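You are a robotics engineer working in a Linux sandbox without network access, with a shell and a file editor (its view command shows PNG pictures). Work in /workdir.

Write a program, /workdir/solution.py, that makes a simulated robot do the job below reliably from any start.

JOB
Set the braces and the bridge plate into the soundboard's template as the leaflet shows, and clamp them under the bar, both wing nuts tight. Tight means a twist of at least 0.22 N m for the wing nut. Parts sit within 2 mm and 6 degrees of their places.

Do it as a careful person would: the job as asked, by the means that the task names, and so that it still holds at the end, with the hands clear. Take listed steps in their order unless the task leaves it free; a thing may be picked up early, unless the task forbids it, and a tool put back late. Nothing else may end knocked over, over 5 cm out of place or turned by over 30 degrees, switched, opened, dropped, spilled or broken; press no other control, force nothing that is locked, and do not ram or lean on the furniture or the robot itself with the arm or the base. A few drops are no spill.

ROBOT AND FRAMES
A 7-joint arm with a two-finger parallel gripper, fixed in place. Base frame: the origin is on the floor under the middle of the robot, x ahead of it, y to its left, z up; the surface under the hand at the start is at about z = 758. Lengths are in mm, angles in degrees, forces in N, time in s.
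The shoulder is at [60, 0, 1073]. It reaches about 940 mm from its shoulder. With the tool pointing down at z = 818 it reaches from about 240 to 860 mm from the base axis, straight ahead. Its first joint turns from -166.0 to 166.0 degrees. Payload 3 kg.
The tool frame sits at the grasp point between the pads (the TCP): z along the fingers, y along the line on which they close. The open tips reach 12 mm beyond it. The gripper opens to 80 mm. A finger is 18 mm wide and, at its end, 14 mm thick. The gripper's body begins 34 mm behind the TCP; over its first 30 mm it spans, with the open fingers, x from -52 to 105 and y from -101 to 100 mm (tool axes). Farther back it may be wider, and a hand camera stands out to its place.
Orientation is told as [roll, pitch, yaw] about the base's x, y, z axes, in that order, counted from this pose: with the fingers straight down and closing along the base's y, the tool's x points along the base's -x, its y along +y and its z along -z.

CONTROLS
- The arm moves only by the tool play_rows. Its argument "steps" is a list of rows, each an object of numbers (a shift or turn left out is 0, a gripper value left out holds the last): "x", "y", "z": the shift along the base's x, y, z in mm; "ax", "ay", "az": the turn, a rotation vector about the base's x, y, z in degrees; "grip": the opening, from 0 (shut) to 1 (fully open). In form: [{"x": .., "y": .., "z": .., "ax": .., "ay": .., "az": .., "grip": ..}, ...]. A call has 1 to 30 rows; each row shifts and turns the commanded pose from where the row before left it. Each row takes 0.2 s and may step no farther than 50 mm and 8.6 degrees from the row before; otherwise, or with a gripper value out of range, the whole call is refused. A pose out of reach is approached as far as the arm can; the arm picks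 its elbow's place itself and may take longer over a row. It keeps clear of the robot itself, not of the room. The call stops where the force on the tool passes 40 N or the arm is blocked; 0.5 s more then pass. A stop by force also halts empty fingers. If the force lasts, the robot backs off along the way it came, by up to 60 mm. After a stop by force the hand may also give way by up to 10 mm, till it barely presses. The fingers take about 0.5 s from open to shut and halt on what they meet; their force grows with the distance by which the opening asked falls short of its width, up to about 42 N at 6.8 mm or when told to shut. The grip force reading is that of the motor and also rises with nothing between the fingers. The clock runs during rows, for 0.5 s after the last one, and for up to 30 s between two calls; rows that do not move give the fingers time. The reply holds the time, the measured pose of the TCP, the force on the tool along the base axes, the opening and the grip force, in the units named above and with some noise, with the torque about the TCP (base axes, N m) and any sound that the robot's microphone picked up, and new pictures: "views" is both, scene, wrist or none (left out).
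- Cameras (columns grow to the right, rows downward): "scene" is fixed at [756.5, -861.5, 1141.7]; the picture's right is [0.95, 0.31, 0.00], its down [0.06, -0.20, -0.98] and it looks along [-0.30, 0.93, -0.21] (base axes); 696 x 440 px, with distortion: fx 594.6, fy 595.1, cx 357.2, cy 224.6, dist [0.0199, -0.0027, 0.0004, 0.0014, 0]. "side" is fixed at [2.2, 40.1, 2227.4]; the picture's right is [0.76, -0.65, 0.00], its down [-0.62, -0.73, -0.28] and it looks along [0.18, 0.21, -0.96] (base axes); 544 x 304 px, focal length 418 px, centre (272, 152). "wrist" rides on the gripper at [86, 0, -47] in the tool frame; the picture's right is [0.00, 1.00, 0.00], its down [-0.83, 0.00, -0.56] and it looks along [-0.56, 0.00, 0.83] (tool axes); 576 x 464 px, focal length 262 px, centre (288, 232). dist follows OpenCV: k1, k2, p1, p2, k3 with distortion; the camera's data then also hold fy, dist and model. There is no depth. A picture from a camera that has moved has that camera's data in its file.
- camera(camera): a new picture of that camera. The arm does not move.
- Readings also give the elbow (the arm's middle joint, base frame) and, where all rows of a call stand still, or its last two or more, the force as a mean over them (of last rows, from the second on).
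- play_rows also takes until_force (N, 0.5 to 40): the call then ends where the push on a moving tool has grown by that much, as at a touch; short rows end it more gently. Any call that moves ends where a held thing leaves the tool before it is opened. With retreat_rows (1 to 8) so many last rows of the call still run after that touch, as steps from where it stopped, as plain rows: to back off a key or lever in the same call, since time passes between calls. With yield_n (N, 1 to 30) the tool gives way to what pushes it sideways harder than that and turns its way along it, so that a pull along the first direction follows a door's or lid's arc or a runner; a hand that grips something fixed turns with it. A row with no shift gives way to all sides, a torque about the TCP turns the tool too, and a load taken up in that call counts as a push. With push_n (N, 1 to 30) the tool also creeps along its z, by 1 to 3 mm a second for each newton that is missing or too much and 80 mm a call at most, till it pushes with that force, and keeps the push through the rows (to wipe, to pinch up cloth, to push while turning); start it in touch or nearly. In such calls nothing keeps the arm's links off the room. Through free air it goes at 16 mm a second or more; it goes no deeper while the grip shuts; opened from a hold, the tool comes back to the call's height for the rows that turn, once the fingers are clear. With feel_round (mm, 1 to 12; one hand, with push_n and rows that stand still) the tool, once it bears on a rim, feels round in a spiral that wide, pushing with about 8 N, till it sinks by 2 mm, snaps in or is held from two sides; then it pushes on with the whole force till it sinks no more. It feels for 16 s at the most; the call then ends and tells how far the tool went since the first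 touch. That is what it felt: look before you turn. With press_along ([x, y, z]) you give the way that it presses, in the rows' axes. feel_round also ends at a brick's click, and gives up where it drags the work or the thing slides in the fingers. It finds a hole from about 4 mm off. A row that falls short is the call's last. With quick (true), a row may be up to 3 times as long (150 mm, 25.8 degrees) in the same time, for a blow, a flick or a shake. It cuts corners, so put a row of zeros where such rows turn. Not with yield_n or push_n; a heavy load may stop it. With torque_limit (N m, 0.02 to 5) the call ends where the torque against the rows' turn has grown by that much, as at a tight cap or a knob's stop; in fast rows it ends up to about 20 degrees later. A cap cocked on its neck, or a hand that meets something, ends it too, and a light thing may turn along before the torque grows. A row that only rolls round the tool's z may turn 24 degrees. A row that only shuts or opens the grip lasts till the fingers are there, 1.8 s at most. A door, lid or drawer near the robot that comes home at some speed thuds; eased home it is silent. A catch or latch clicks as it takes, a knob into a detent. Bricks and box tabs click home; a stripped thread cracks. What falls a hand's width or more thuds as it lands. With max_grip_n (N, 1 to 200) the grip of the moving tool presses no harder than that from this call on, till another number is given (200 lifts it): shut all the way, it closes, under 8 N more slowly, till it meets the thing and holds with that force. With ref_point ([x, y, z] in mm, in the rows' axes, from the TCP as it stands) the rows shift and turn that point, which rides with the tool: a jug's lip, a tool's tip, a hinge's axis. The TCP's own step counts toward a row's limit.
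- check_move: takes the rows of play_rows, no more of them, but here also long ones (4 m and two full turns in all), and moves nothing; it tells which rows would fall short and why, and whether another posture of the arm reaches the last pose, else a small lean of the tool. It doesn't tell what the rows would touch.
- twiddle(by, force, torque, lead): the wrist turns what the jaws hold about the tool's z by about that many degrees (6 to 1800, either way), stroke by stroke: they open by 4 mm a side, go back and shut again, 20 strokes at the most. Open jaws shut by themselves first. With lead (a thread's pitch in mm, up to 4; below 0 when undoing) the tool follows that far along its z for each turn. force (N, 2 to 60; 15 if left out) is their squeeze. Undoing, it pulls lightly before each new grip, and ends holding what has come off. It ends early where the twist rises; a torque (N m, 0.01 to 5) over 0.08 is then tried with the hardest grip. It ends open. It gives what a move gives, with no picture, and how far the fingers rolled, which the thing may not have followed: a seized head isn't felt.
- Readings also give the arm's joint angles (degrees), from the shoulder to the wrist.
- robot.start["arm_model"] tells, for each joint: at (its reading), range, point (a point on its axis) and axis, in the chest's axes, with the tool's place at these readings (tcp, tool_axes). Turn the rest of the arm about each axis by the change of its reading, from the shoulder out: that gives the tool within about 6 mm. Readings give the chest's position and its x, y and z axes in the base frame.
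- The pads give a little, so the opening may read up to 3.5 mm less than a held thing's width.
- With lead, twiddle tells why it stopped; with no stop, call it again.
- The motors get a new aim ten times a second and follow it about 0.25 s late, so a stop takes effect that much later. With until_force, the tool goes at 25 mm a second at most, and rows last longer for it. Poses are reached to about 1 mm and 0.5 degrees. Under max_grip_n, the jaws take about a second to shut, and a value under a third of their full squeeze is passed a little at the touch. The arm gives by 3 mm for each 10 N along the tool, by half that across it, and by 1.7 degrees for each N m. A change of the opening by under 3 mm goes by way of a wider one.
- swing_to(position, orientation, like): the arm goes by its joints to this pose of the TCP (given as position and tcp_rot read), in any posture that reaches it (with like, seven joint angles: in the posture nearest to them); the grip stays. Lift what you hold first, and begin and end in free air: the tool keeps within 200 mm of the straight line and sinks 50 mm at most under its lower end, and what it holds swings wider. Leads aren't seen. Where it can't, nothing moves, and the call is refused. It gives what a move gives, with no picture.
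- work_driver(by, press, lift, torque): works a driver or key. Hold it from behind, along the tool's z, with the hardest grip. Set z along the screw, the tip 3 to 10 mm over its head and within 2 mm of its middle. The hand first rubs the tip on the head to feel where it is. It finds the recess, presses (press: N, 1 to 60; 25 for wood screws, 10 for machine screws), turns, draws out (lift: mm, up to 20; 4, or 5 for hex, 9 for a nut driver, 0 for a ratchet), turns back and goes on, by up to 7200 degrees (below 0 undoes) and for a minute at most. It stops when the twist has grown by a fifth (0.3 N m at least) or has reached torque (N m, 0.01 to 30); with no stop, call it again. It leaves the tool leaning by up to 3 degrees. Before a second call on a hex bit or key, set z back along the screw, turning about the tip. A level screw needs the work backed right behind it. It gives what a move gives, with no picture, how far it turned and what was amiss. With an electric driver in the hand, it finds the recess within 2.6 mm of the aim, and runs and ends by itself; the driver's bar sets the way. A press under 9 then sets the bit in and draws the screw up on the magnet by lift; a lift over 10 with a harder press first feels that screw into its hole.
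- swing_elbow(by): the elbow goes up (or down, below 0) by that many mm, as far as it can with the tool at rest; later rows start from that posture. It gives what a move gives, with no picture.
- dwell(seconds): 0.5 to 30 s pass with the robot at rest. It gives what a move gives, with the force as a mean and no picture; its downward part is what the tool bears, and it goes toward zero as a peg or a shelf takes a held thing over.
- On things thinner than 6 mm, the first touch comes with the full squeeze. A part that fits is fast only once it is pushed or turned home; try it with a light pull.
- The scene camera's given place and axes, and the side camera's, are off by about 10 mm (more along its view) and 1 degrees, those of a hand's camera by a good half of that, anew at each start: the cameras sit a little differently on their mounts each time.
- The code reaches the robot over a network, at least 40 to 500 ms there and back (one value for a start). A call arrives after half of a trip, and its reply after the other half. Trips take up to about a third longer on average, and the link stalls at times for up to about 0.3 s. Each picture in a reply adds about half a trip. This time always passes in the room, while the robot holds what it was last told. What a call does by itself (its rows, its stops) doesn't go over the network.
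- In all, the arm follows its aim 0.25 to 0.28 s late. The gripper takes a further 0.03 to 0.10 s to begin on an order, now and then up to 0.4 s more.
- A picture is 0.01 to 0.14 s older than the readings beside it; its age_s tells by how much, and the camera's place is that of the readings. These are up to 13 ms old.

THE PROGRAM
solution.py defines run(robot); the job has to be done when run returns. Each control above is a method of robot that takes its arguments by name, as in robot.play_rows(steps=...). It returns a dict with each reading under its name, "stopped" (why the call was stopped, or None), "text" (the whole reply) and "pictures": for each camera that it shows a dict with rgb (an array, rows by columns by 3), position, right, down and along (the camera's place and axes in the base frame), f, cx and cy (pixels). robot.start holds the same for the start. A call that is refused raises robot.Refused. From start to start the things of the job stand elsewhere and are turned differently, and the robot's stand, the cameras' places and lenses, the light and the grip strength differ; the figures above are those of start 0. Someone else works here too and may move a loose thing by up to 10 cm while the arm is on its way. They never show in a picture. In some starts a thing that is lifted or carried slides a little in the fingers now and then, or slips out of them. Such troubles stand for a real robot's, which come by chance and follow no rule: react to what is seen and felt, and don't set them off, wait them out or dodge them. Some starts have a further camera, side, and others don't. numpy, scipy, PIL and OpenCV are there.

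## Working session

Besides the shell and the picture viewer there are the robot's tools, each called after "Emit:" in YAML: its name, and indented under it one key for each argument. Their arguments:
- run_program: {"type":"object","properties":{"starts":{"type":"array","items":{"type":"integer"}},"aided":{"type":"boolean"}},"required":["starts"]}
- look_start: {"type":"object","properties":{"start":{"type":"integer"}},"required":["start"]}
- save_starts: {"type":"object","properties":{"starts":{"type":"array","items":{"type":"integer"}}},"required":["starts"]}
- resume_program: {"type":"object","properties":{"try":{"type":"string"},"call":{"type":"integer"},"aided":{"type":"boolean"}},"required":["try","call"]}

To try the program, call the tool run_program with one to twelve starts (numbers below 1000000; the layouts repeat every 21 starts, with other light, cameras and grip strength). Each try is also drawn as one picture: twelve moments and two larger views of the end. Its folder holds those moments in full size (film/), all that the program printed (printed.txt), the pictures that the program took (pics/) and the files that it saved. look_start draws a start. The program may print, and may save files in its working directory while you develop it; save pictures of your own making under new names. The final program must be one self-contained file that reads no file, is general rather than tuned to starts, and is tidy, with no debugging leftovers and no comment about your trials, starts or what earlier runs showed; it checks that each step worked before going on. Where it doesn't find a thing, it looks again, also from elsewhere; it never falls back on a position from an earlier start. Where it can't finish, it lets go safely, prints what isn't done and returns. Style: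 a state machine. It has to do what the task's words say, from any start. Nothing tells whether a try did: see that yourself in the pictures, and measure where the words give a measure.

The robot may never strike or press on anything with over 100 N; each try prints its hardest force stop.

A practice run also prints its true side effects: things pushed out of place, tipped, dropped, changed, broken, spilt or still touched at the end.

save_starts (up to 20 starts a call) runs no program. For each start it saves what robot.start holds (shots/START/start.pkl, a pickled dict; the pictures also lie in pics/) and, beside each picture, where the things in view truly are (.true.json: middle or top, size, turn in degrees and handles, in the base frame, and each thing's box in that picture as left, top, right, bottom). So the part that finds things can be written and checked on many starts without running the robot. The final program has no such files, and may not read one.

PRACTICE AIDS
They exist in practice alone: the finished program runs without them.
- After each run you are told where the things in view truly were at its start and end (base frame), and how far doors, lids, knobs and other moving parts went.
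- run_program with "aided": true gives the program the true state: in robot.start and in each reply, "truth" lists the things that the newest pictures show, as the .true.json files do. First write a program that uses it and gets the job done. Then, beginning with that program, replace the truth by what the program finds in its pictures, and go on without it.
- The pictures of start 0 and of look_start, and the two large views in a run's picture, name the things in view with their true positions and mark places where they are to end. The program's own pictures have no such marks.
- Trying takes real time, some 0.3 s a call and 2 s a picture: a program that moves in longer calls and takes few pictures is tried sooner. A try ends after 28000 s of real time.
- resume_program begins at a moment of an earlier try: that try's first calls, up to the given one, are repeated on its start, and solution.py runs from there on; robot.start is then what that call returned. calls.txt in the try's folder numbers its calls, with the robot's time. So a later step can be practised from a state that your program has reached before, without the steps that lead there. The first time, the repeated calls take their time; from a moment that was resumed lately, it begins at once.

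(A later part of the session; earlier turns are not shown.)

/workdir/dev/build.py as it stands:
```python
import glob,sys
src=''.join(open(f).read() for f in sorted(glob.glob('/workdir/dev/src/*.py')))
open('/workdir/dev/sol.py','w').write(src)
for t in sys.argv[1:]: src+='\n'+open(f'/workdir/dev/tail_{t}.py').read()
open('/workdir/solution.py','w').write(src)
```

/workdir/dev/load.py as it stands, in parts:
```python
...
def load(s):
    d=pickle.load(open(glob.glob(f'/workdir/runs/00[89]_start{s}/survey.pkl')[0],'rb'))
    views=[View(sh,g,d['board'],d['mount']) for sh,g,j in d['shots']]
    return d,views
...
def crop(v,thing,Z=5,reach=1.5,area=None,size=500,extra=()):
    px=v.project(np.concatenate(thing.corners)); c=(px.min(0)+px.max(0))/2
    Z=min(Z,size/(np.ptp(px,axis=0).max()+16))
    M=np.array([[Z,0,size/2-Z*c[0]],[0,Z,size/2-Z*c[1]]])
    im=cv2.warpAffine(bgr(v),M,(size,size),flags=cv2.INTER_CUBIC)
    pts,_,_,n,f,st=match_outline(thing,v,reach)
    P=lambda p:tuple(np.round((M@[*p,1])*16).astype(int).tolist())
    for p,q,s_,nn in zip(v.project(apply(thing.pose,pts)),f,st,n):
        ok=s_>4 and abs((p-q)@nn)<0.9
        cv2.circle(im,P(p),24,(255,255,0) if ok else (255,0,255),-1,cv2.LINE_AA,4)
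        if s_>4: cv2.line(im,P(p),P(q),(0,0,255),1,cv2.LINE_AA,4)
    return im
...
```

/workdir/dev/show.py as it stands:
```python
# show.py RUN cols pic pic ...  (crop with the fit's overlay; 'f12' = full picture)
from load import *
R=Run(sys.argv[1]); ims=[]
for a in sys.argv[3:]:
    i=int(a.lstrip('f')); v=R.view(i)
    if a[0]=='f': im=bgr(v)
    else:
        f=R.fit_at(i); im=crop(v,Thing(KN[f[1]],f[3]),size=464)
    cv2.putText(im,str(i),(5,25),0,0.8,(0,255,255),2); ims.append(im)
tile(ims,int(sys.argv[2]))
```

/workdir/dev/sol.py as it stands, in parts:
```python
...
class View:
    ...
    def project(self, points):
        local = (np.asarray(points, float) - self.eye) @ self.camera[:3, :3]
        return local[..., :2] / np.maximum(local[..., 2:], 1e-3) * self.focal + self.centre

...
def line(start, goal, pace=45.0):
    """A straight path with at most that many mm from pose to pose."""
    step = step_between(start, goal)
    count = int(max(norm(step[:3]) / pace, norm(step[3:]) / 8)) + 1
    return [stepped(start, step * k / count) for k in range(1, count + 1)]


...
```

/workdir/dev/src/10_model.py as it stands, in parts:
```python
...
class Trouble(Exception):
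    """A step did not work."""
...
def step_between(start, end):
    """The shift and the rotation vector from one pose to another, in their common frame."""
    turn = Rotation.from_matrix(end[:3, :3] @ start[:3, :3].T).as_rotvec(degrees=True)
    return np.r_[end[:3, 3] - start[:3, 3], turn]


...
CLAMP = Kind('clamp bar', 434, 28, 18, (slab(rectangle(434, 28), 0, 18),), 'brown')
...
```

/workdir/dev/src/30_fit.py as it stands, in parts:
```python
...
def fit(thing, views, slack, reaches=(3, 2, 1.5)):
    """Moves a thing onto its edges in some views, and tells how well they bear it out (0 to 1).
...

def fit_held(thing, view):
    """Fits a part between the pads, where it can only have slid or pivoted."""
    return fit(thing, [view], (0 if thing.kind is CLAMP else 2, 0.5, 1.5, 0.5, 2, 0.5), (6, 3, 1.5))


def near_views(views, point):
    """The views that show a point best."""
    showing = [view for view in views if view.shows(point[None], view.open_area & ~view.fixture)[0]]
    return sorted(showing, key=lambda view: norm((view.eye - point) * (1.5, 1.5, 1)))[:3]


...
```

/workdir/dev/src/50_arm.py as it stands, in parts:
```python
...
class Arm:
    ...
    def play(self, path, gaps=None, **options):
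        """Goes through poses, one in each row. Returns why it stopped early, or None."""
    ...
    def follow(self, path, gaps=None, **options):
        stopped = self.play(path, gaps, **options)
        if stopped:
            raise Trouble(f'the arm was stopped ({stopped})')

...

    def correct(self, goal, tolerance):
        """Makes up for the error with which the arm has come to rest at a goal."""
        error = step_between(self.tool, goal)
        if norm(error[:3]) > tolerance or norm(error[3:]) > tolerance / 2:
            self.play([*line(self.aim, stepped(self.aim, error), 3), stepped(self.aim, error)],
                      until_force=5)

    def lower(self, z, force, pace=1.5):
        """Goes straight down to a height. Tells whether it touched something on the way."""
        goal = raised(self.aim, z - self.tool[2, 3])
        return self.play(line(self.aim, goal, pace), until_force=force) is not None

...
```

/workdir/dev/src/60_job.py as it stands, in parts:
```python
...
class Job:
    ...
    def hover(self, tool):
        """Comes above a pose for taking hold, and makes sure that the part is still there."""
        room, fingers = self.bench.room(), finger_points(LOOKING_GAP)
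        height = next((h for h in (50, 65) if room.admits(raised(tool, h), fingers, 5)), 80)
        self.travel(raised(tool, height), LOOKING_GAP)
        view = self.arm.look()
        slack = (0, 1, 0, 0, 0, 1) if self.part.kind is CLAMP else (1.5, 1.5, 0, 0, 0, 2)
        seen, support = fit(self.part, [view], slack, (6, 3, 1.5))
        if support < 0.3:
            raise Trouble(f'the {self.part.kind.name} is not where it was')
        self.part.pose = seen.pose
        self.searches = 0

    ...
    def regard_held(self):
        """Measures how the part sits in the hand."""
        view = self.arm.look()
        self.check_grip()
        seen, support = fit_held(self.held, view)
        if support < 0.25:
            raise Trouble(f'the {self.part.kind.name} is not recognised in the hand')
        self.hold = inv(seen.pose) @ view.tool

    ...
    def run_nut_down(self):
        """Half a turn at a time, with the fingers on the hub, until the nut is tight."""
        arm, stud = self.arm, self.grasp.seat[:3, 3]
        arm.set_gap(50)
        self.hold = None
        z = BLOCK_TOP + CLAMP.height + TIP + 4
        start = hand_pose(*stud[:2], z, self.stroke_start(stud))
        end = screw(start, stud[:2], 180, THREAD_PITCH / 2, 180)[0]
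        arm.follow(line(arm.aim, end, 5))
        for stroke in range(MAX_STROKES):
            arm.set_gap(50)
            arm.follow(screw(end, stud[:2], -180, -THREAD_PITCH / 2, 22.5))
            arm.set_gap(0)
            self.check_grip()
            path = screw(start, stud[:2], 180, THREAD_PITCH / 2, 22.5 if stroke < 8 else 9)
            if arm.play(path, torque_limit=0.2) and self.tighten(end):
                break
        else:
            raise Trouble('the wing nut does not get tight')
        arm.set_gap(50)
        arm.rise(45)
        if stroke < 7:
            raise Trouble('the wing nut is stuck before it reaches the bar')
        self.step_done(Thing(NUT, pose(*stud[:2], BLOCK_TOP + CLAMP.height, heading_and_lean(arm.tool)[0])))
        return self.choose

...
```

Emit:
run_program:
  starts: [12,4]

```text
start 12: the program ran to its end; ended at 1039 s after 581 calls; force stops 0; side effects: none; picture: runs/016_start12/film.png
truly, at the start (base frame, mm): red-marked cross brace middle [132.0, 551.0, 748.0], turned 41.0 degrees; blue-marked cross brace middle [177.0, 662.0, 748.0], turned 45.0 degrees; wide shoulder brace middle [10.0, 609.0, 748.0], turned -94.0 degrees; long tone bar middle [127.0, 777.0, 748.0], turned 101.0 degrees; short tone bar middle [529.0, 153.0, 748.0], turned 42.0 degrees; finger brace middle [454.0, 82.0, 746.0], turned 52.0 degrees; finger brace middle [735.0, 225.0, 746.0], turned 94.0 degrees; finger brace middle [538.0, 20.0, 746.0], turned -157.0 degrees; finger brace middle [781.0, 114.0, 746.0], turned 130.0 degrees; flat neck graft middle [545.0, 106.0, 744.0], turned 28.0 degrees; bridge plate middle [639.0, 214.0, 756.0], turned 50.0 degrees; clamp bar middle [279.0, 263.0, 749.0], turned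 -46.0 degrees; wing nut middle [575.0, -24.0, 750.0], turned -93.0 degrees; wing nut middle [696.0, 305.0, 750.0], turned 45.0 degrees; bridge plate rest middle [639.0, 214.0, 747.0], turned -40.0 degrees
truly, at the end (base frame, mm): red-marked cross brace middle [375.0, 408.0, 768.0], turned 0.0 degrees; blue-marked cross brace middle [405.0, 438.0, 768.0], turned -90.0 degrees; wide shoulder brace middle [482.0, 332.0, 768.0], turned -135.0 degrees; long tone bar middle [328.0, 495.0, 768.0], turned 60.0 degrees; short tone bar middle [291.0, 502.0, 768.0], turned 63.0 degrees; finger brace middle [436.0, 468.0, 767.0], turned -180.0 degrees; finger brace middle [305.0, 377.0, 767.0], turned 90.0 degrees; finger brace middle [345.0, 377.0, 767.0], turned -90.0 degrees; finger brace middle [436.0, 508.0, 767.0], turned 179.0 degrees; flat neck graft middle [501.0, 312.0, 765.0], turned 45.0 degrees; bridge plate middle [358.0, 454.0, 763.0], turned -45.0 degrees; clamp bar middle [392.0, 421.0, 785.0], turned -45.0 degrees; wing nut middle [535.0, 278.0, 804.0], turned -79.0 degrees; wing nut middle [250.0, 564.0, 804.0], turned 95.0 degrees; bridge plate rest middle [639.0, 214.0, 747.0], turned -40.0 degrees; leaflet middle [657.0, 570.0, 873.0], turned -44.0 degrees
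seat: the wide shoulder brace is not recognised in the hand
take: the clamp bar is not where it was
take: the wing nut is not where it was

start 4: the program ran to its end; ended at 625 s after 295 calls; force stops 0; side effects: none; picture: runs/016_start4/film.png
truly, at the start (base frame, mm): red-marked cross brace middle [187.0, 668.0, 748.0], turned 44.0 degrees; blue-marked cross brace middle [162.0, 698.0, 748.0], turned 41.0 degrees; wide shoulder brace middle [115.0, 797.0, 748.0], turned 72.0 degrees; long tone bar middle [15.0, 644.0, 748.0], turned -129.0 degrees; short tone bar middle [701.0, 92.0, 748.0], turned -48.0 degrees; finger brace middle [727.0, 352.0, 746.0], turned 174.0 degrees; finger brace middle [681.0, 531.0, 746.0], turned -144.0 degrees; finger brace middle [504.0, 146.0, 746.0], turned -13.0 degrees; finger brace middle [493.0, 198.0, 746.0], turned 41.0 degrees; flat neck graft middle [594.0, 100.0, 744.0], turned -37.0 degrees; bridge plate middle [629.0, 272.0, 756.0], turned 59.0 degrees; clamp bar middle [245.0, 369.0, 749.0], turned -43.0 degrees; wing nut middle [756.0, 418.0, 750.0], turned -138.0 degrees; wing nut middle [409.0, 169.0, 750.0], turned 18.0 degrees
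truly, at the end (base frame, mm): red-marked cross brace middle [376.0, 479.0, 768.0], turned 0.0 degrees; blue-marked cross brace middle [406.0, 509.0, 768.0], turned -90.0 degrees; wide shoulder brace middle [115.0, 797.0, 748.0], turned 72.0 degrees; long tone bar middle [328.0, 565.0, 768.0], turned 60.0 degrees; short tone bar middle [291.0, 573.0, 768.0], turned 63.0 degrees; finger brace middle [305.0, 448.0, 767.0], turned -90.0 degrees; finger brace middle [345.0, 447.0, 767.0], turned 91.0 degrees; finger brace middle [437.0, 578.0, 767.0], turned 0.0 degrees; finger brace middle [437.0, 539.0, 767.0], turned 0.0 degrees; flat neck graft middle [499.0, 381.0, 767.0], turned 45.0 degrees; bridge plate middle [359.0, 526.0, 763.0], turned -45.0 degrees; clamp bar middle [245.0, 369.0, 749.0], turned -43.0 degrees; wing nut middle [756.0, 418.0, 750.0], turned -138.0 degrees; wing nut middle [409.0, 169.0, 750.0], turned 18.0 degrees; bridge plate rest middle [629.0, 272.0, 747.0], turned -31.0 degrees; leaflet middle [520.0, 768.0, 873.0], turned -32.0 degrees
seat: the part has left the hand
The flat neck graft is not found.
The flat neck graft is not found.
The flat neck graft is not found.
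Not done: flat neck graft, wide shoulder brace, clamp bar, wing nut, wing nut
```

```bash
cd /workdir; grep -v -E "^(choose|carry|take|check_seated)|correct|take/lower|loose" runs/016_start12/log.txt | sed -e "s/{'until_force': \([0-9]\)}//; s/seat\/line_up\/regard_held\/fit_held/line/; s/take\/regard_held\/fit_held/lift/; s/ T \[.*gap/ gap/; s/np.float64//; s/array//g; s/  */ /g" | cut -c1-170 | head -150
```

```text
find_board bridge plate t 0.0 pic 1
calibrate bridge plate t 0.0 pic 1
survey bridge plate t 18.1 pic 6
 part [320.15 28.38 14. ] 5 grasp (([ 0. , 0. , 14.2]), 180, ([0., 0.]), 36, (5.0)) slide False cpu 0
 fit take/hover bridge plate [ 0.52 0. 0. 0. 0. -0.03] 0.87 pics [13]
 fit lift bridge plate [-0.25 0.12 -0.02 -0.18 -0.21 0.04] 0.83 pics [14]
seat bridge plate t 79.5 pic 15
 fit line bridge plate [-0.03 0.1 0.1 0.09 0.27 -0.16] 0.73 pics [15]
 play seat/lower in row 6: TOUCH [ 0.53 -0.33 1.69 0.12 0.11 0.26] F [-0.07 -1.2 0.9 ] gap 22.6
 fit check_seated bridge plate [ 0.39 0.38 -0.2 -0.43 -0.11 0.3 ] 0.93 pics [16, 17]
 part [-276.06 -92.62 0. ] 85 grasp (([ 0. , 0. , 17.7]), 180, ([0., 0.]), 20, (0.0)) slide False cpu 0
 fit take/hover red-marked c [-0.27 -0.03 0. 0. 0. 0.02] 0.56 pics [18]
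 fit lift red-marked c [ 0.35 0.08 0.74 -0.11 -0.88 0.1 ] 0.25 pics [19]
seat red-marked cross brace t 112.5 pic 20
 fit line red-marked c [ 0. -0.02 0.43 -0.02 0.1 -0.02] 0.58 pics [20]
 play seat/lower in row 7: TOUCH [-0.25 -0.17 1.22 0.04 -0.46 0.1 ] F [ 0.92 -0.35 0.6 ] gap 6.9
 play seat {'push_n': 8, 'feel_round': 3} in row 2: it sank and bears again, or is held from two sides [ 1.16 -0.03 1.12 0.32 0.1 0.09] F [ 0.8 -1.55 7.58] gap 6.9
 fit line red-marked c [ 0.14 -0.05 0. -0.09 -0.6 0.03] 0.58 pics [21]
 play seat/lower in row 7: TOUCH [ 0.15 0.09 1.44 0.27 -0.21 0.15] F [ 0.99 -0.71 1.1 ] gap 6.9
 play seat {'push_n': 8, 'feel_round': 3} in row 2: it sank and bears again, or is held from two sides [ 1. -0.34 1.34 0.41 0.22 0.05] F [ 0.09 -1.97 7.58] gap 6.9
 fit line red-marked c [ 0.11 0.02 0. 0.1 -0.6 0.08] 0.45 pics [22]
 play seat/lower in row 8: TOUCH [ 0.43 0.41 1.32 -0.07 -0.05 0.08] F [-1.7 -0.71 2.3 ] gap 6.9
 play seat {'push_n': 8, 'feel_round': 3} in row 2: it sank and bears again, or is held from two sides [-0.34 -0.37 0.92 0.79 1.08 0.02] F [-0.76 -0.01 7.41] gap 6.9
 fit check_seated red-marked c [-0.52 -0.33 -0.13 -0.68 -0.03 -0.15] 0.83 pics [23, 24]
 part [-322.71 17.41 0. ] 90 grasp (([ 0. , 0. , 17.7]), 180, ([0., 0.]), 20, (0.0)) slide False cpu 0
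 fit take/hover blue-marked [-0.13 0.27 0. 0. 0. 0.01] 0.57 pics [25]
 fit lift blue-marked [ 0.08 0.07 0.37 -0.06 -0.29 0.07] 0.52 pics [26]
seat blue-marked cross brace t 176.9 pic 27
 fit line blue-marked [-0.09 0.01 -0.33 -0.37 0.18 -0.06] 0.5 pics [27]
 play seat/lower in row 16: TOUCH [-0.14 -0.44 0.02 0.21 -0.09 -0. ] F [-0. 0.28 1.4 ] gap 7.2
 fit check_seated blue-marked [ 0.51 -0.27 0.25 0.04 -0.07 0.03] 0.78 pics [28, 29]
 part [-439.02 63.8 0. ] -34 grasp (([40. , 0. , 17.7]), 180, ([0., 0.]), 20, (2.8)) slide False cpu 0
 fit take/hover long tone ba [-0.38 0.41 0. 0. 0. 0.05] 0.87 pics [30]
 fit lift long tone ba [-0.14 0.06 -0.15 0.12 -0.07 0.21] 0.86 pics [31]
seat long tone bar t 208.7 pic 32
 fit line long tone ba [ 0.92 0.14 0.33 0.12 -0.33 -0.19] 0.31 pics [32]
 play seat/lower in row 6: TOUCH [ 0.58 -0.1 0.74 0.03 0.14 -0.02] F [-0.21 -0.5 0.8 ] gap 7.0
 fit check_seated long tone ba [-0.35 0.65 -0.35 0.03 0.03 0. ] 0.89 pics [33, 34]
 part [285.58 -93.02 0. ] 87 grasp (([ 0. , 0. , 17.7]), 0, ([0., 0.]), 20, (0.0)) slide False cpu 0
 fit take/hover short tone b [ 0.21 -0. 0. 0. 0. -0.05] 0.69 pics [35]
 fit lift short tone b [ 0.24 -0.01 0.43 0.45 0.01 0.1 ] 0.78 pics [36]
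seat short tone bar t 239.2 pic 37
 fit line short tone b [-0.41 -0.14 0.39 -0.76 0.45 -0.06] 0.53 pics [37]
 play seat/lower in row 4: TOUCH [-0.95 0.35 4.35 -0.12 0.15 0.08] F [0.35 0.78 0. ] gap 7.3
 play seat {'push_n': 8, 'feel_round': 3} in row 2: it sank and bears again, or is held from two sides [ 0.89 -0.49 0.35 -0.91 -0. -0.02] F [ 0.82 -0.93 7.13] gap 7.3
 fit check_seated short tone b [-0.72 -0.82 -0.01 -0.35 -0.09 0.05] 0.89 pics [38, 39]
 part [491.84 57.94 0. ] -5 grasp (([ 0. , 0. , 17.7]), 0, ([0., 0.]), 19, (0.5)) slide False cpu 0
 fit take/hover finger brace [ 0.16 0.35 0. 0. 0. -0.09] 0.8 pics [40]
 fit lift finger brace [ 0.19 -0.12 0.39 -0.05 0.15 0.07] 0.66 pics [41]
seat finger brace t 279.4 pic 42
 fit line finger brace [-3.15 0.12 1.83 -0.04 3.75 -0.03] 0.66 pics [42]
 play seat/lower in row 3: TOUCH [-0.04 -0.59 4.74 -0.21 0.09 -0.09] F [0.35 0.07 0.3 ] gap 6.2
 play seat {'push_n': 8, 'feel_round': 3} in row 2: it sank and bears again, or is held from two sides [-1.66 -1.94 0.84 -0.2 1.22 -0.84] F [-0.72 0.88 7.74] gap 6.3
 fit check_seated finger brace [-0.29 0.23 -0.33 0.67 0.46 -0.73] 0.88 pics [43, 44]
 part [ 283.39 -196.63 0. ] -83 grasp (([ 0. , 0. , 17.7]), 180, ([0., 0.]), 19, (0.5)) slide False cpu 0
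 fit take/hover finger brace [-0.11 0.17 0. 0. 0. -0.37] 0.85 pics [45]
 fit lift finger brace [ 0.18 0.19 0.33 -0.04 0.51 0.05] 0.58 pics [46]
seat finger brace t 332.3 pic 47
 fit line finger brace [ 1.07 -0.1 1.1 -0. -0.16 -0.02] 0.58 pics [47]
 play seat/lower in row 3: TOUCH [ 0.08 -0.55 4.84 -0.11 0.16 0.16] F [ 0.14 -0.99 0.6 ] gap 6.0
 play seat {'push_n': 8, 'feel_round': 3} [ 1.13 1.5 1.34 -0.53 -0.55 0.16] F [-0.17 0.61 7.33] gap 6.0
 play seat/lower in row 3: TOUCH [ 0.5 0.86 0.34 -0.81 -0.27 0.16] F [1.06 0.5 0. ] gap 6.0
 fit check_seated finger brace [-0.87 0.29 -0.11 1.31 0.13 0.1 ] 0.88 pics [48, 49]
 part [380.21 103.83 0. ] -41 grasp (([ 0. , 0. , 17.7]), 180, ([0., 0.]), 19, (0.5)) slide False cpu 0
 fit take/hover finger brace [-0.02 0.16 0. 0. 0. 0.27] 0.88 pics [50]
 fit lift finger brace [-0.44 0.16 -0.51 -0.09 0.96 0.02] 0.58 pics [51]
seat finger brace t 382.4 pic 52
 fit line finger brace [ 0.53 0.03 0.4 0. -0.1 -0.02] 0.58 pics [52]
 play seat/lower in row 8: TOUCH [-0.43 -0.12 0.3 0.28 0.19 -0.01] F [ 0.57 -0.42 0.2 ] gap 5.6
 fit check_seated finger brace [-0.48 -0.48 -0.01 -0.93 0.07 0.17] 0.88 pics [53, 54]
 part [ 386.12 -180.44 0. ] 69 grasp (([ 0. , 0. , 17.7]), 0, ([0., 0.]), 19, (0.5)) slide False cpu 0
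 fit take/hover finger brace [ 0.06 -0.26 0. 0. 0. -0.13] 0.84 pics [55]
 fit lift finger brace [ 0.15 -0.17 -0.52 -0.07 -0.32 0.12] 0.55 pics [56]
seat finger brace t 414.8 pic 57
 fit line finger brace [ 0.24 -0.03 0.19 0.02 -0.33 0.02] 0.58 pics [57]
 play seat/lower in row 7: TOUCH [-0.21 0.37 0.05 0.19 -0.18 -0.05] F [ 0.42 -0.28 0.8 ] gap 5.9
 fit check_seated finger brace [ 0.03 0.28 -0.51 0.88 -0.23 0.17] 0.88 pics [58, 59]
 part [ 330.84 -114.46 0. ] 73 grasp (([-15. , 0. , 17.7]), 0, ([0., 0.]), 30, (5.5)) slide False cpu 0
 fit take/hover flat neck gr [ 0.13 -0.34 0. 0. 0. -0.14] 0.87 pics [60]
 fit lift flat neck gr [ 0.37 -0.15 -0.52 -0.08 -0.15 0.31] 0.85 pics [61]
seat flat neck graft t 444.2 pic 62
 fit line flat neck gr [-0.23 -0.01 0.2 0.08 0.12 -0.07] 0.85 pics [62]
 play seat/lower in row 5: TOUCH [-0.07 0.06 3.13 0.13 -0.04 -0.11] F [0.07 0.07 0.1 ] gap 16.7
 play seat {'push_n': 8, 'feel_round': 3} in row 2: it sank and bears again, or is held from two sides [ 1.27 -0.15 -0.67 0.13 0.46 -0.01] F [ 0.83 -0.3 7.39] gap 16.7
 fit check_seated flat neck gr [-0.31 -0.67 -0.31 -0.17 -0.12 0.04] 0.93 pics [63, 64]
 part [-402.92 -137.66 0. ] -49 grasp (([ 0. , 0. , 22.7]), 180, ([0., 0.]), 24, (2.5)) slide False cpu 0
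 fit take/hover wide shoulde [ 0.19 0.12 0. 0. 0. -0.05] 0.86 pics [65]
 fit lift wide shoulde [-0.1 0.2 -0.28 0.1 -0.3 0. ] 0.85 pics [66]
seat wide shoulder brace t 482.0 pic 67
 fit line wide shoulde [ 0.02 0.01 -0.34 -0.08 -0.29 0.01] 0.24 pics [67]
 TROUBLE the wide shoulder brace is not recognised in the hand
recover wide shoulder brace t 482.9 pic 68
 play recover/put_back/lower in row 12: TOUCH [-0.16 0.6 2.83 -0.29 0.08 -0.21] F [-0.57 0.14 0.3 ] gap 10.9
survey wide shoulder brace t 494.2 pic 68
 part [-402.94 -137.49 0. ] -49 grasp (([ 0. , 0. , 22.7]), 180, ([0., 0.]), 24, (2.5)) slide False cpu 0
 fit take/hover wide shoulde [-0.03 -0.05 0. 0. 0. -0.03] 0.86 pics [79]
 fit lift wide shoulde [-0.01 -0.21 -0.06 -1.4 -0.05 0.16] 0.85 pics [80]
seat wide shoulder brace t 562.5 pic 81
 fit line wide shoulde [ 0.06 -0.15 -0.48 -0.85 -0.38 -0.04] 0.28 pics [81]
 play seat/lower in row 7: TOUCH [-0.09 0.72 -0.19 -0.22 -0.33 -0.2 ] F [0.14 0.71 0.6 ] gap 10.5
 fit check_seated wide shoulde [-0.35 0.19 -0.22 -0.53 0.06 -0.22] 0.92 pics [82, 83]
 part [ 31.58 -191.78 0. ] -2 grasp (([ 0. , 0. , 17.7]), 180, ([0., 0.]), 40, (0.0)) slide False cpu 0
 fit take/hover clamp bar [ 0. -0.15 0. 0. 0. 0.05] 0.2 pics [84]
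 TROUBLE the clamp bar is not where it was
recover clamp bar t 581.7 pic 85
survey clamp bar t 584.6 pic 85
 part [ 31.62 -191.81 0. ] -1 grasp (([ 0. , 0. , 17.7]), 180, ([0., 0.]), 40, (0.0)) slide False cpu 0
 fit take/hover clamp bar [0. 0.11 0. 0. 0. 0.01] 0.53 pics [96]
 fit lift clamp bar [ 0. 0.18 -1.26 -0.05 -0.36 -0.03] 0.48 pics [97]
seat clamp bar t 645.1 pic 98
 fit line clamp bar [ 0. -0.02 -0.07 0. -0.01 -0.01] 0.46 pics [98]
 play seat/lower in row 27: TOUCH [ 0.49 -0.15 -1.31 -0.17 -0.04 0.1 ] F [ 0.35 -0.49 0.3 ] gap 27.8
 fit check_seated clamp bar [-1.3 -0.37 -0.49 0.42 -0.19 0.12] 0.59 pics [99, 100]
 part [296.8 133.02 0. ] 90 grasp (([ 0. , 0. , 14.2]), 0, ([0., 0.]), 28, 0.0) slide False cpu 0
 fit take/hover wing nut [-0.11 0.14 0. 0. 0. 0.08] 0.43 pics [101]
 fit lift wing nut [ 0.94 -0.11 -0.42 -0.05 0.79 0.2 ] 0.57 pics [102]
start_nut wing nut t 683.2 pic 103
 fit start_nut/line_up/regard_held/fit_held wing nut [ 0.44 -0.12 -0.35 0.24 0.31 -0.2 ] 0.34 pics [103]
 play start_nut/lower in row 8: TOUCH [-0.18 0.66 -1.65 -0.04 0.18 -0.23] F [ 0.21 0.35 -0.2 ] gap 15.0
 play start_nut {'push_n': 4} [ -0.95 -2.67 -6.95 -0.36 -0.73 179.77] F [1.27 0. 6.3 ] gap 15.0
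run_nut_down wing nut t 694.0 pic 104
 play run_nut_down {'torque_limit': 0.2} [ 0.78 1.11 -2.72 -0.19 0.01 -0.42] F [1.06 9.12 0.2 ] gap 15.1
 play run_nut_down {'torque_limit': 0.2} [ 0.85 1.18 -2.82 0.12 0.01 -0.32] F [ 2.97 7.21 -0.5 ] gap 15.2
 play run_nut_down {'torque_limit': 0.2} [ 0.71 1.32 -2.72 0.06 -0.18 -0.52] F [1.55 6.36 0.1 ] gap 15.0
 play run_nut_down {'torque_limit': 0.2} [ 1.06 1.53 -2.32 -0.19 0.01 -0.42] F [-0.71 7.78 0.2 ] gap 15.1
 play run_nut_down {'torque_limit': 0.2} [ 0.64 1.25 -2.62 -0.1 -0.02 -0.22] F [ 0.07 8.41 -0.4 ] gap 15.2
 play run_nut_down {'torque_limit': 0.2} [ 0.99 1.46 -2.02 -0.07 0.07 -0.32] F [ 2.12 7.07 -0.1 ] gap 15.0
 play run_nut_down {'torque_limit': 0.2} [ 0.71 0.9 -2.82 -0.13 -0.12 -0.22] F [1.55 7.07 0. ] gap 15.0
 play run_nut_down {'torque_limit': 0.2} [ 0.92 1.25 -2.12 -0.04 -0.15 -0.52] F [ 1.27 6.22 -0.5 ] gap 15.4
 play run_nut_down {'torque_limit': 0.2} [ 0.64 1.25 -2.32 -0.16 -0.21 -0.42] F [ 1.27 7.92 -0.4 ] gap 15.1
 play run_nut_down {'torque_limit': 0.2} [ 0.42 -0.09 -2.22 -0.1 -0.02 -0.02] F [0.49 4.88 0.7 ] gap 14.1
 play run_nut_down {'torque_limit': 0.2} [ 0.78 1.25 -1.02 -0.13 -0.12 -0.22] F [0.42 8.91 0. ] gap 14.2
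 play run_nut_down {'torque_limit': 0.2} in row 9: the torque grew by the amount asked [ -1.56 -0.24 0.38 -0.01 -0.29 111.48] F [ 1.77 -0.64 1.3 ] gap 13.7
 part [ 443.32 -184.99 0. ] 132 grasp (([ 0. , 0. , 14.2]), 0, ([0., 0.]), 28, 0.0) slide False cpu 0
 fit take/hover wing nut [-0.02 -0.01 0. 0. 0. -0.17] 0.25 pics [104]
 TROUBLE the wing nut is not where it was
recover wing nut t 833.0 pic 105
survey wing nut t 835.9 pic 105
 part [ 443.36 -185.22 0. ] 132 grasp (([ 0. , 0. , 14.2]), 0, ([0., 0.]), 28, 0.0) slide False cpu 0
 fit take/hover wing nut [-0.13 -0.09 0. 0. 0. 0.02] 0.47 pics [116]
 fit lift wing nut [ 1.25 -0.09 -0.66 0.31 -0.63 -0.1 ] 0.57 pics [117]
start_nut wing nut t 899.6 pic 118
 fit start_nut/line_up/regard_held/fit_held wing nut [ 0.3 -0.19 -0.05 -0.38 -0.19 0.19] 0.54 pics [118]
 play start_nut/lower in row 9: TOUCH [-0.03 0.03 -1.86 -0.17 0.08 0.1 ] F [0.14 0.57 1. ] gap 15.3
 play start_nut {'push_n': 4} [ -0.39 -0.33 -6.66 -0.55 -0.59 179.6 ] F [ 1.77 -1.06 4.7 ] gap 15.3
run_nut_down wing nut t 910.5 pic 119
 play run_nut_down {'torque_limit': 0.2} [ 1.56 0.55 -2.66 0.24 -0.17 0.22] F [ 7.99 4.74 -0.1 ] gap 15.2
 play run_nut_down {'torque_limit': 0.2} [ 1.42 0.4 -2.26 0.19 -0.08 0.22] F [7. 0.64 0.8 ] gap 15.0
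 play run_nut_down {'torque_limit': 0.2} [ 1.35 0.47 -2.26 0. 0.04 0.12] F [5.87 2.48 0.6 ] gap 15.1
 play run_nut_down {'torque_limit': 0.2} [ 1.35 0.76 -2.36 0.19 -0.08 0.02] F [4.38 1.7 0. ] gap 15.2
```

```bash
cd /workdir; cat > dev/lg.sh <<'EOF'
#!/bin/bash
# compact log: lg.sh RUNPREFIX
grep -v -E "^(choose|carry|check_seated)|correct|take/lower|loose|torque_limit': 0.2}  " $(ls -d /workdir/runs/$1* | head -1)/log.txt | sed -e "s/{'until_force': \([0-9]\)}//; s/[a-z_]*\/line_up\/regard_held\/fit_held/line/; s/take\/regard_held\/fit_held/lift/; s/ T \[.*gap/ gap/; s/np.float64//; s/array//g; s/it sank and bears again, or is held from two sides/SANK/; s/{'push_n': 8, 'feel_round': [0-9]}/feel/; s/slide False cpu [0-9]*//; s/  */ /g" | cut -c1-170
EOF
chmod +x dev/lg.sh; dev/lg.sh 016_start4 | grep -E "lift|line|play|EXC|TROUBLE|SOUND|^seat" | tail -42; python3 dev/show.py 016_start12 4 19 20 32 42 67 84 104 103
```

```text
 play seat/lower in row 5: TOUCH [-0.14 0.97 2.66 -0.05 -0.04 0.04] F [ 1.7 0.57 -0.8 ] gap 22.8
 fit lift red-marked c [ 0.42 0.2 0.65 -0.15 -0.7 0.3 ] 0.65 pics [19]
seat red-marked cross brace t 114.2 pic 20
 fit line red-marked c [-0.21 -0.05 0.48 0.65 0.13 -0.21] 0.57 pics [20]
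 play seat/lower in row 5: TOUCH [-1.01 -0.24 2.99 -0.34 -0.17 -0.03] F [ 1.2 0.78 -0.4 ] gap 7.2
 play seat feel [-0.09 -0.16 0.89 0.43 0.05 1.76] F [0.66 0.15 7.24] gap 7.1
 fit lift blue-marked [-0.09 -0.05 -0.69 0.09 -0.18 -0.15] 0.42 pics [24]
seat blue-marked cross brace t 170.9 pic 25
 fit line blue-marked [-0.14 0.11 0.44 0.08 0.57 0.15] 0.36 pics [25]
 play seat/lower in row 11: TOUCH [-1.28 0.02 7.79 -0.17 0.27 0.1 ] F [-1.2 0.64 1.2 ] gap 7.5
 play seat feel in row 2: SANK [ 0.7 -0.41 1.09 -0.03 0.13 -0.07] F [-0.66 0.94 7.24] gap 7.5
 play seat/lower in row 3: TOUCH [-0.01 0.58 0.19 0.11 0.27 -0.07] F [ 0.35 -0.35 1.4 ] gap 7.5
 fit lift long tone ba [ 0.1 0.19 -0.81 0.43 -0.1 0.06] 0.79 pics [29]
seat long tone bar t 228.4 pic 30
 fit line long tone ba [ 0.16 -0.11 -0.24 -0. -0.19 0.04] 0.57 pics [30]
 play seat/lower in row 8: TOUCH [ 0.3 0.37 0.04 -0.15 -0.06 0.04] F [-0.21 -0.92 1.7 ] gap 7.1
 fit lift short tone b [0.05 0.13 0.09 0.07 0.05 0.05] 0.83 pics [34]
seat short tone bar t 264.6 pic 35
 fit line short tone b [-0.41 -0.07 -0.09 0.03 -0.15 -0.02] 0.73 pics [35]
 play seat/lower in row 4: TOUCH [-0.52 0.71 3.61 0.04 -0.12 0.27] F [ 0.57 -0.28 -0.1 ] gap 7.2
 play seat feel in row 2: SANK [ 0.12 -0.63 -0.09 -0.12 0.03 -0.13] F [ 0.01 -0.86 7.3 ] gap 7.2
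 fit lift finger brace [ 0.2 -0.03 -0.21 0.05 -1.18 -0.03] 0.39 pics [39]
seat finger brace t 306.8 pic 40
 fit line finger brace [ 0.25 -0.02 -0.17 -0.01 1.6 0.02] 0.54 pics [40]
 play seat/lower in row 7: TOUCH [ 0.98 0.55 -0.3 0.18 0.19 -0.08] F [ 0.21 -1.2 -0.2 ] gap 6.1
 fit lift finger brace [ 1.17 -0.04 -0.59 -0. -1.75 0.02] 0.58 pics [44]
seat finger brace t 347.5 pic 45
 fit line finger brace [-1.37 0.08 0.69 -0.03 0.34 -0.03] 0.57 pics [45]
 play seat/lower in row 6: TOUCH [-0.56 -0.01 0.26 0.02 -0.1 -0.07] F [0.14 0.99 0.2 ] gap 6.2
 fit lift finger brace [-0.38 -0.05 0.17 -0.05 -0.61 0.04] 0.5 pics [49]
seat finger brace t 389.8 pic 50
 fit line finger brace [ 0.45 -0.06 -0.04 0.1 -0.65 -0.03] 0.5 pics [50]
 play seat/lower in row 6: TOUCH [-0.13 -0.44 0.35 -0.16 -0.08 -0. ] F [-0.42 0.42 1.2 ] gap 6.2
 fit lift finger brace [-0.3 -0.09 -0.43 0.03 -0.23 0. ] 0.78 pics [54]
seat finger brace t 426.7 pic 55
 fit line finger brace [-0.11 0.07 -0.16 0.13 0.4 0.17] 0.73 pics [55]
 play seat/lower in row 5: TOUCH [-0.52 -0.46 2.92 0.19 -0.32 -0.18] F [ 0.78 -0.07 1.2 ] gap 5.8
 play seat feel in row 2: SANK [ 0.04 -0.46 -0.28 1.04 0.67 0.58] F [-1.68 3.26 6.33] gap 5.9
 fit lift flat neck gr [ 0.35 0.09 -0.7 0.03 -0.17 0.28] 0.74 pics [59]
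seat flat neck graft t 471.0 pic 60
 EXC seat/line_up/regard_held/look the part has left the hand at [153.31 -15.29 49.41] gap 0.1 t 471.9 stopped in row 1: the held thing left the tool; the commanded pose 
 TROUBLE the part has left the hand
```

View /workdir/dev/t.png

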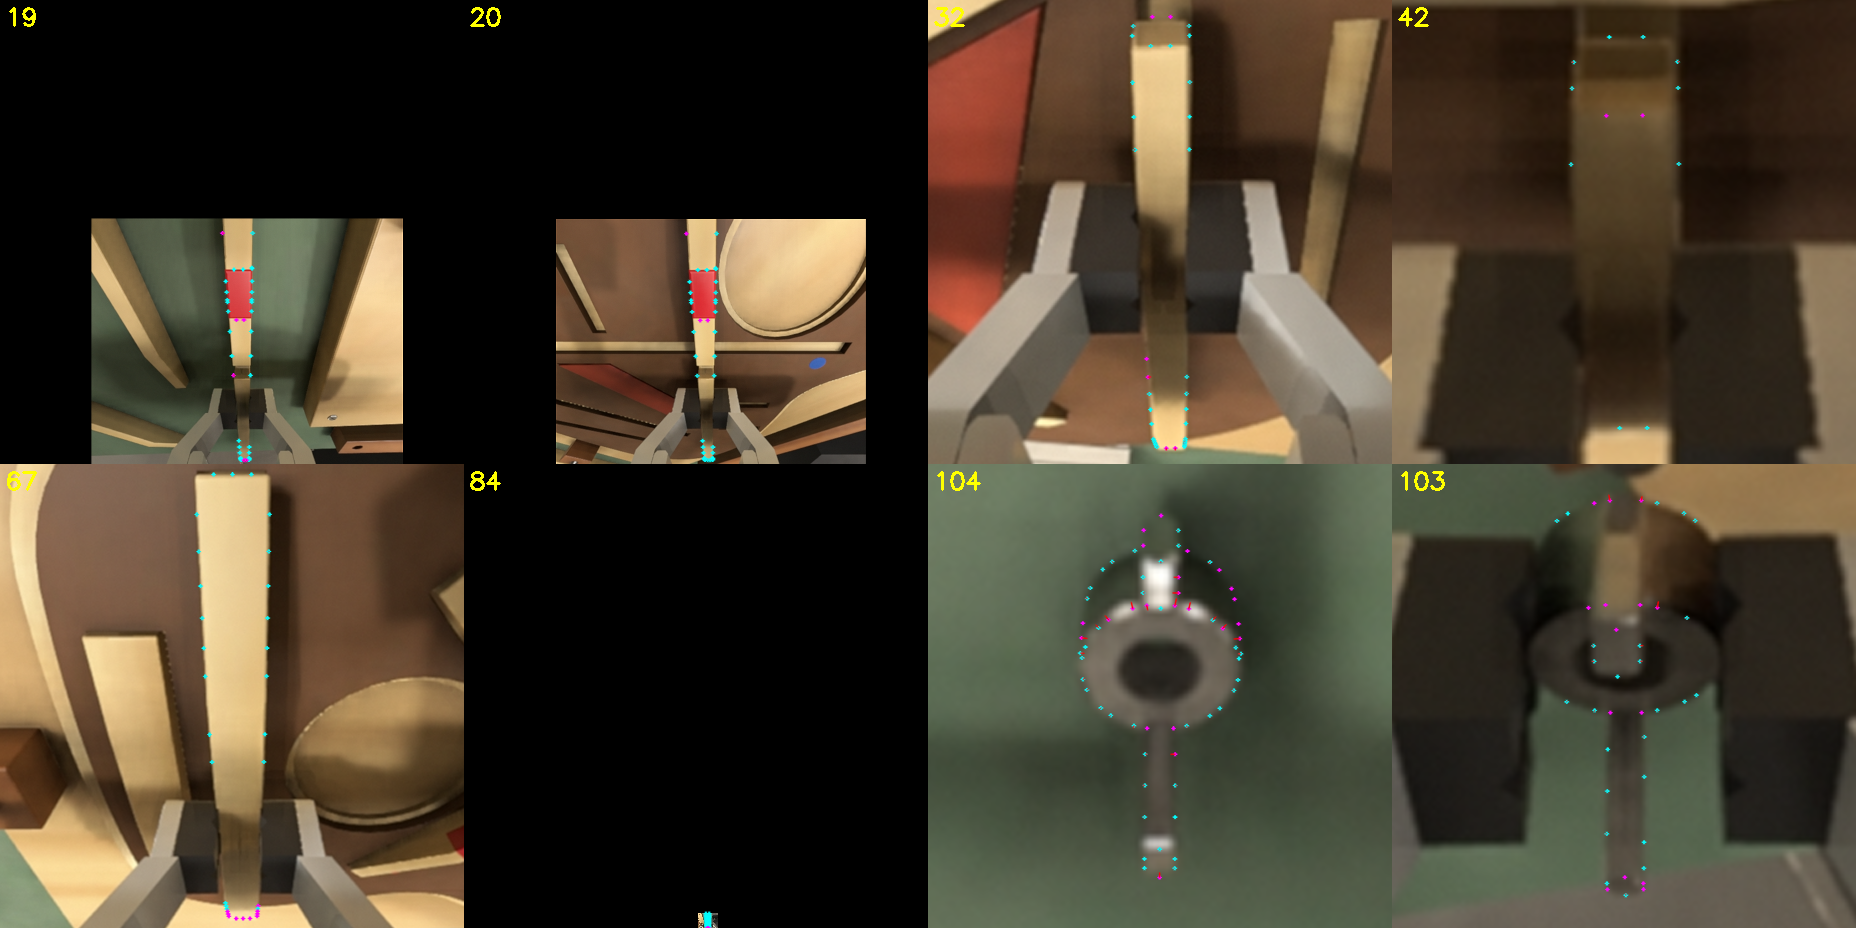

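```bash
cd /workdir; grep -E "^(survey|recover)" runs/016_start4/log.txt; python3 dev/show.py 016_start4 3 f59 f67 f68 f69 f70 f3
```

```text
survey bridge plate t 19.6 pic 6
recover flat neck graft t 471.9 pic 60
survey flat neck graft t 474.0 pic 60
survey flat neck graft t 519.5 pic 71
survey flat neck graft t 567.0 pic 82
```

View /workdir/dev/t.png

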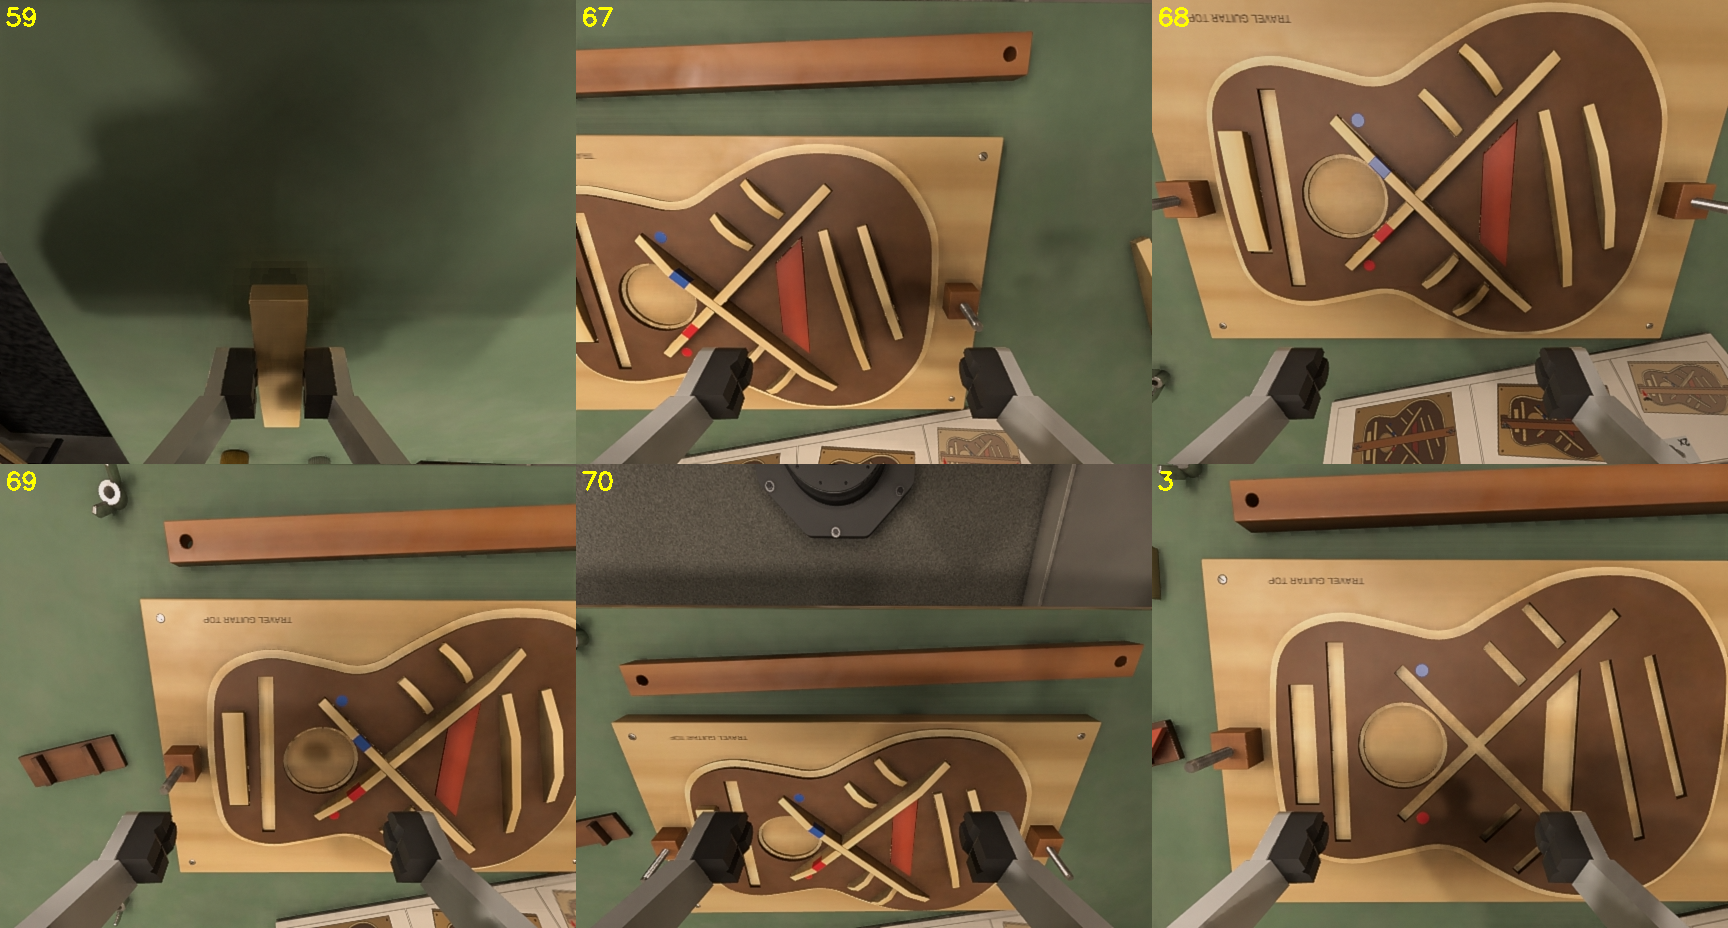

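```bash
cd /workdir; python3 - <<'EOF'
p='/workdir/dev/src/30_fit.py'; s=open(p).read()
a=s.index('def fit_held'); b=s.index('def near_views')
s=s[:a]+'''def fit_held(thing, view):
    """Fits a part between the pads. It counts as having slid only if that suits the view far better."""
    still = fit(thing, [view], (0.2, 0.5, 0.2, 0.3, 0.2, 0.3), (3, 1.5))
    slid = fit(thing, [view], (0 if thing.kind is CLAMP else 3, 0.5, 3, 0.5, 4, 0.5), (12, 6, 3, 1.5))
    return slid if slid[1] > 2 * still[1] else (thing, still[1])


'''+s[b:]
open(p,'w').write(s)
p='/workdir/dev/src/50_arm.py'; s=open(p).read()
a=s.index('    def correct'); b=s.index('    def lower')
s=s[:a]+'''    def correct(self, goal, tolerance):
        """Makes up for the error with which the free arm has come to rest at a goal."""
        error = step_between(self.tool, goal)
        if norm(error[:3]) > tolerance or norm(error[3:]) > tolerance / 2:
            self.aim = self.tool
            self.play([*line(self.aim, goal, 3), goal], until_force=5)

'''+s[b:]
open(p,'w').write(s)
p='/workdir/dev/src/60_job.py'; s=open(p).read()
s=s.replace("""        if support < 0.3:
            raise Trouble(f'the {self.part.kind.name} is not where it was')""","""        if support < 0.15:
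            raise Trouble(f'the {self.part.kind.name} is not where it was')""")
s=s.replace("if support < 0.25:","if support < 0.1:")
s=s.replace("""        arm.follow(line(arm.aim, end, 5))
""","""        arm.follow(line(arm.aim, end, 5))
        arm.correct(end, 0.5)
""")
open(p,'w').write(s)
p='/workdir/dev/load.py'; s=open(p).read()
s=s.replace("px=v.project(np.concatenate(thing.corners)); c=","px=np.clip(v.project(np.concatenate(thing.corners)),0,[576,464]); c=")
open(p,'w').write(s)
EOF
python3 dev/build.py log
```

```text
(no output)
```

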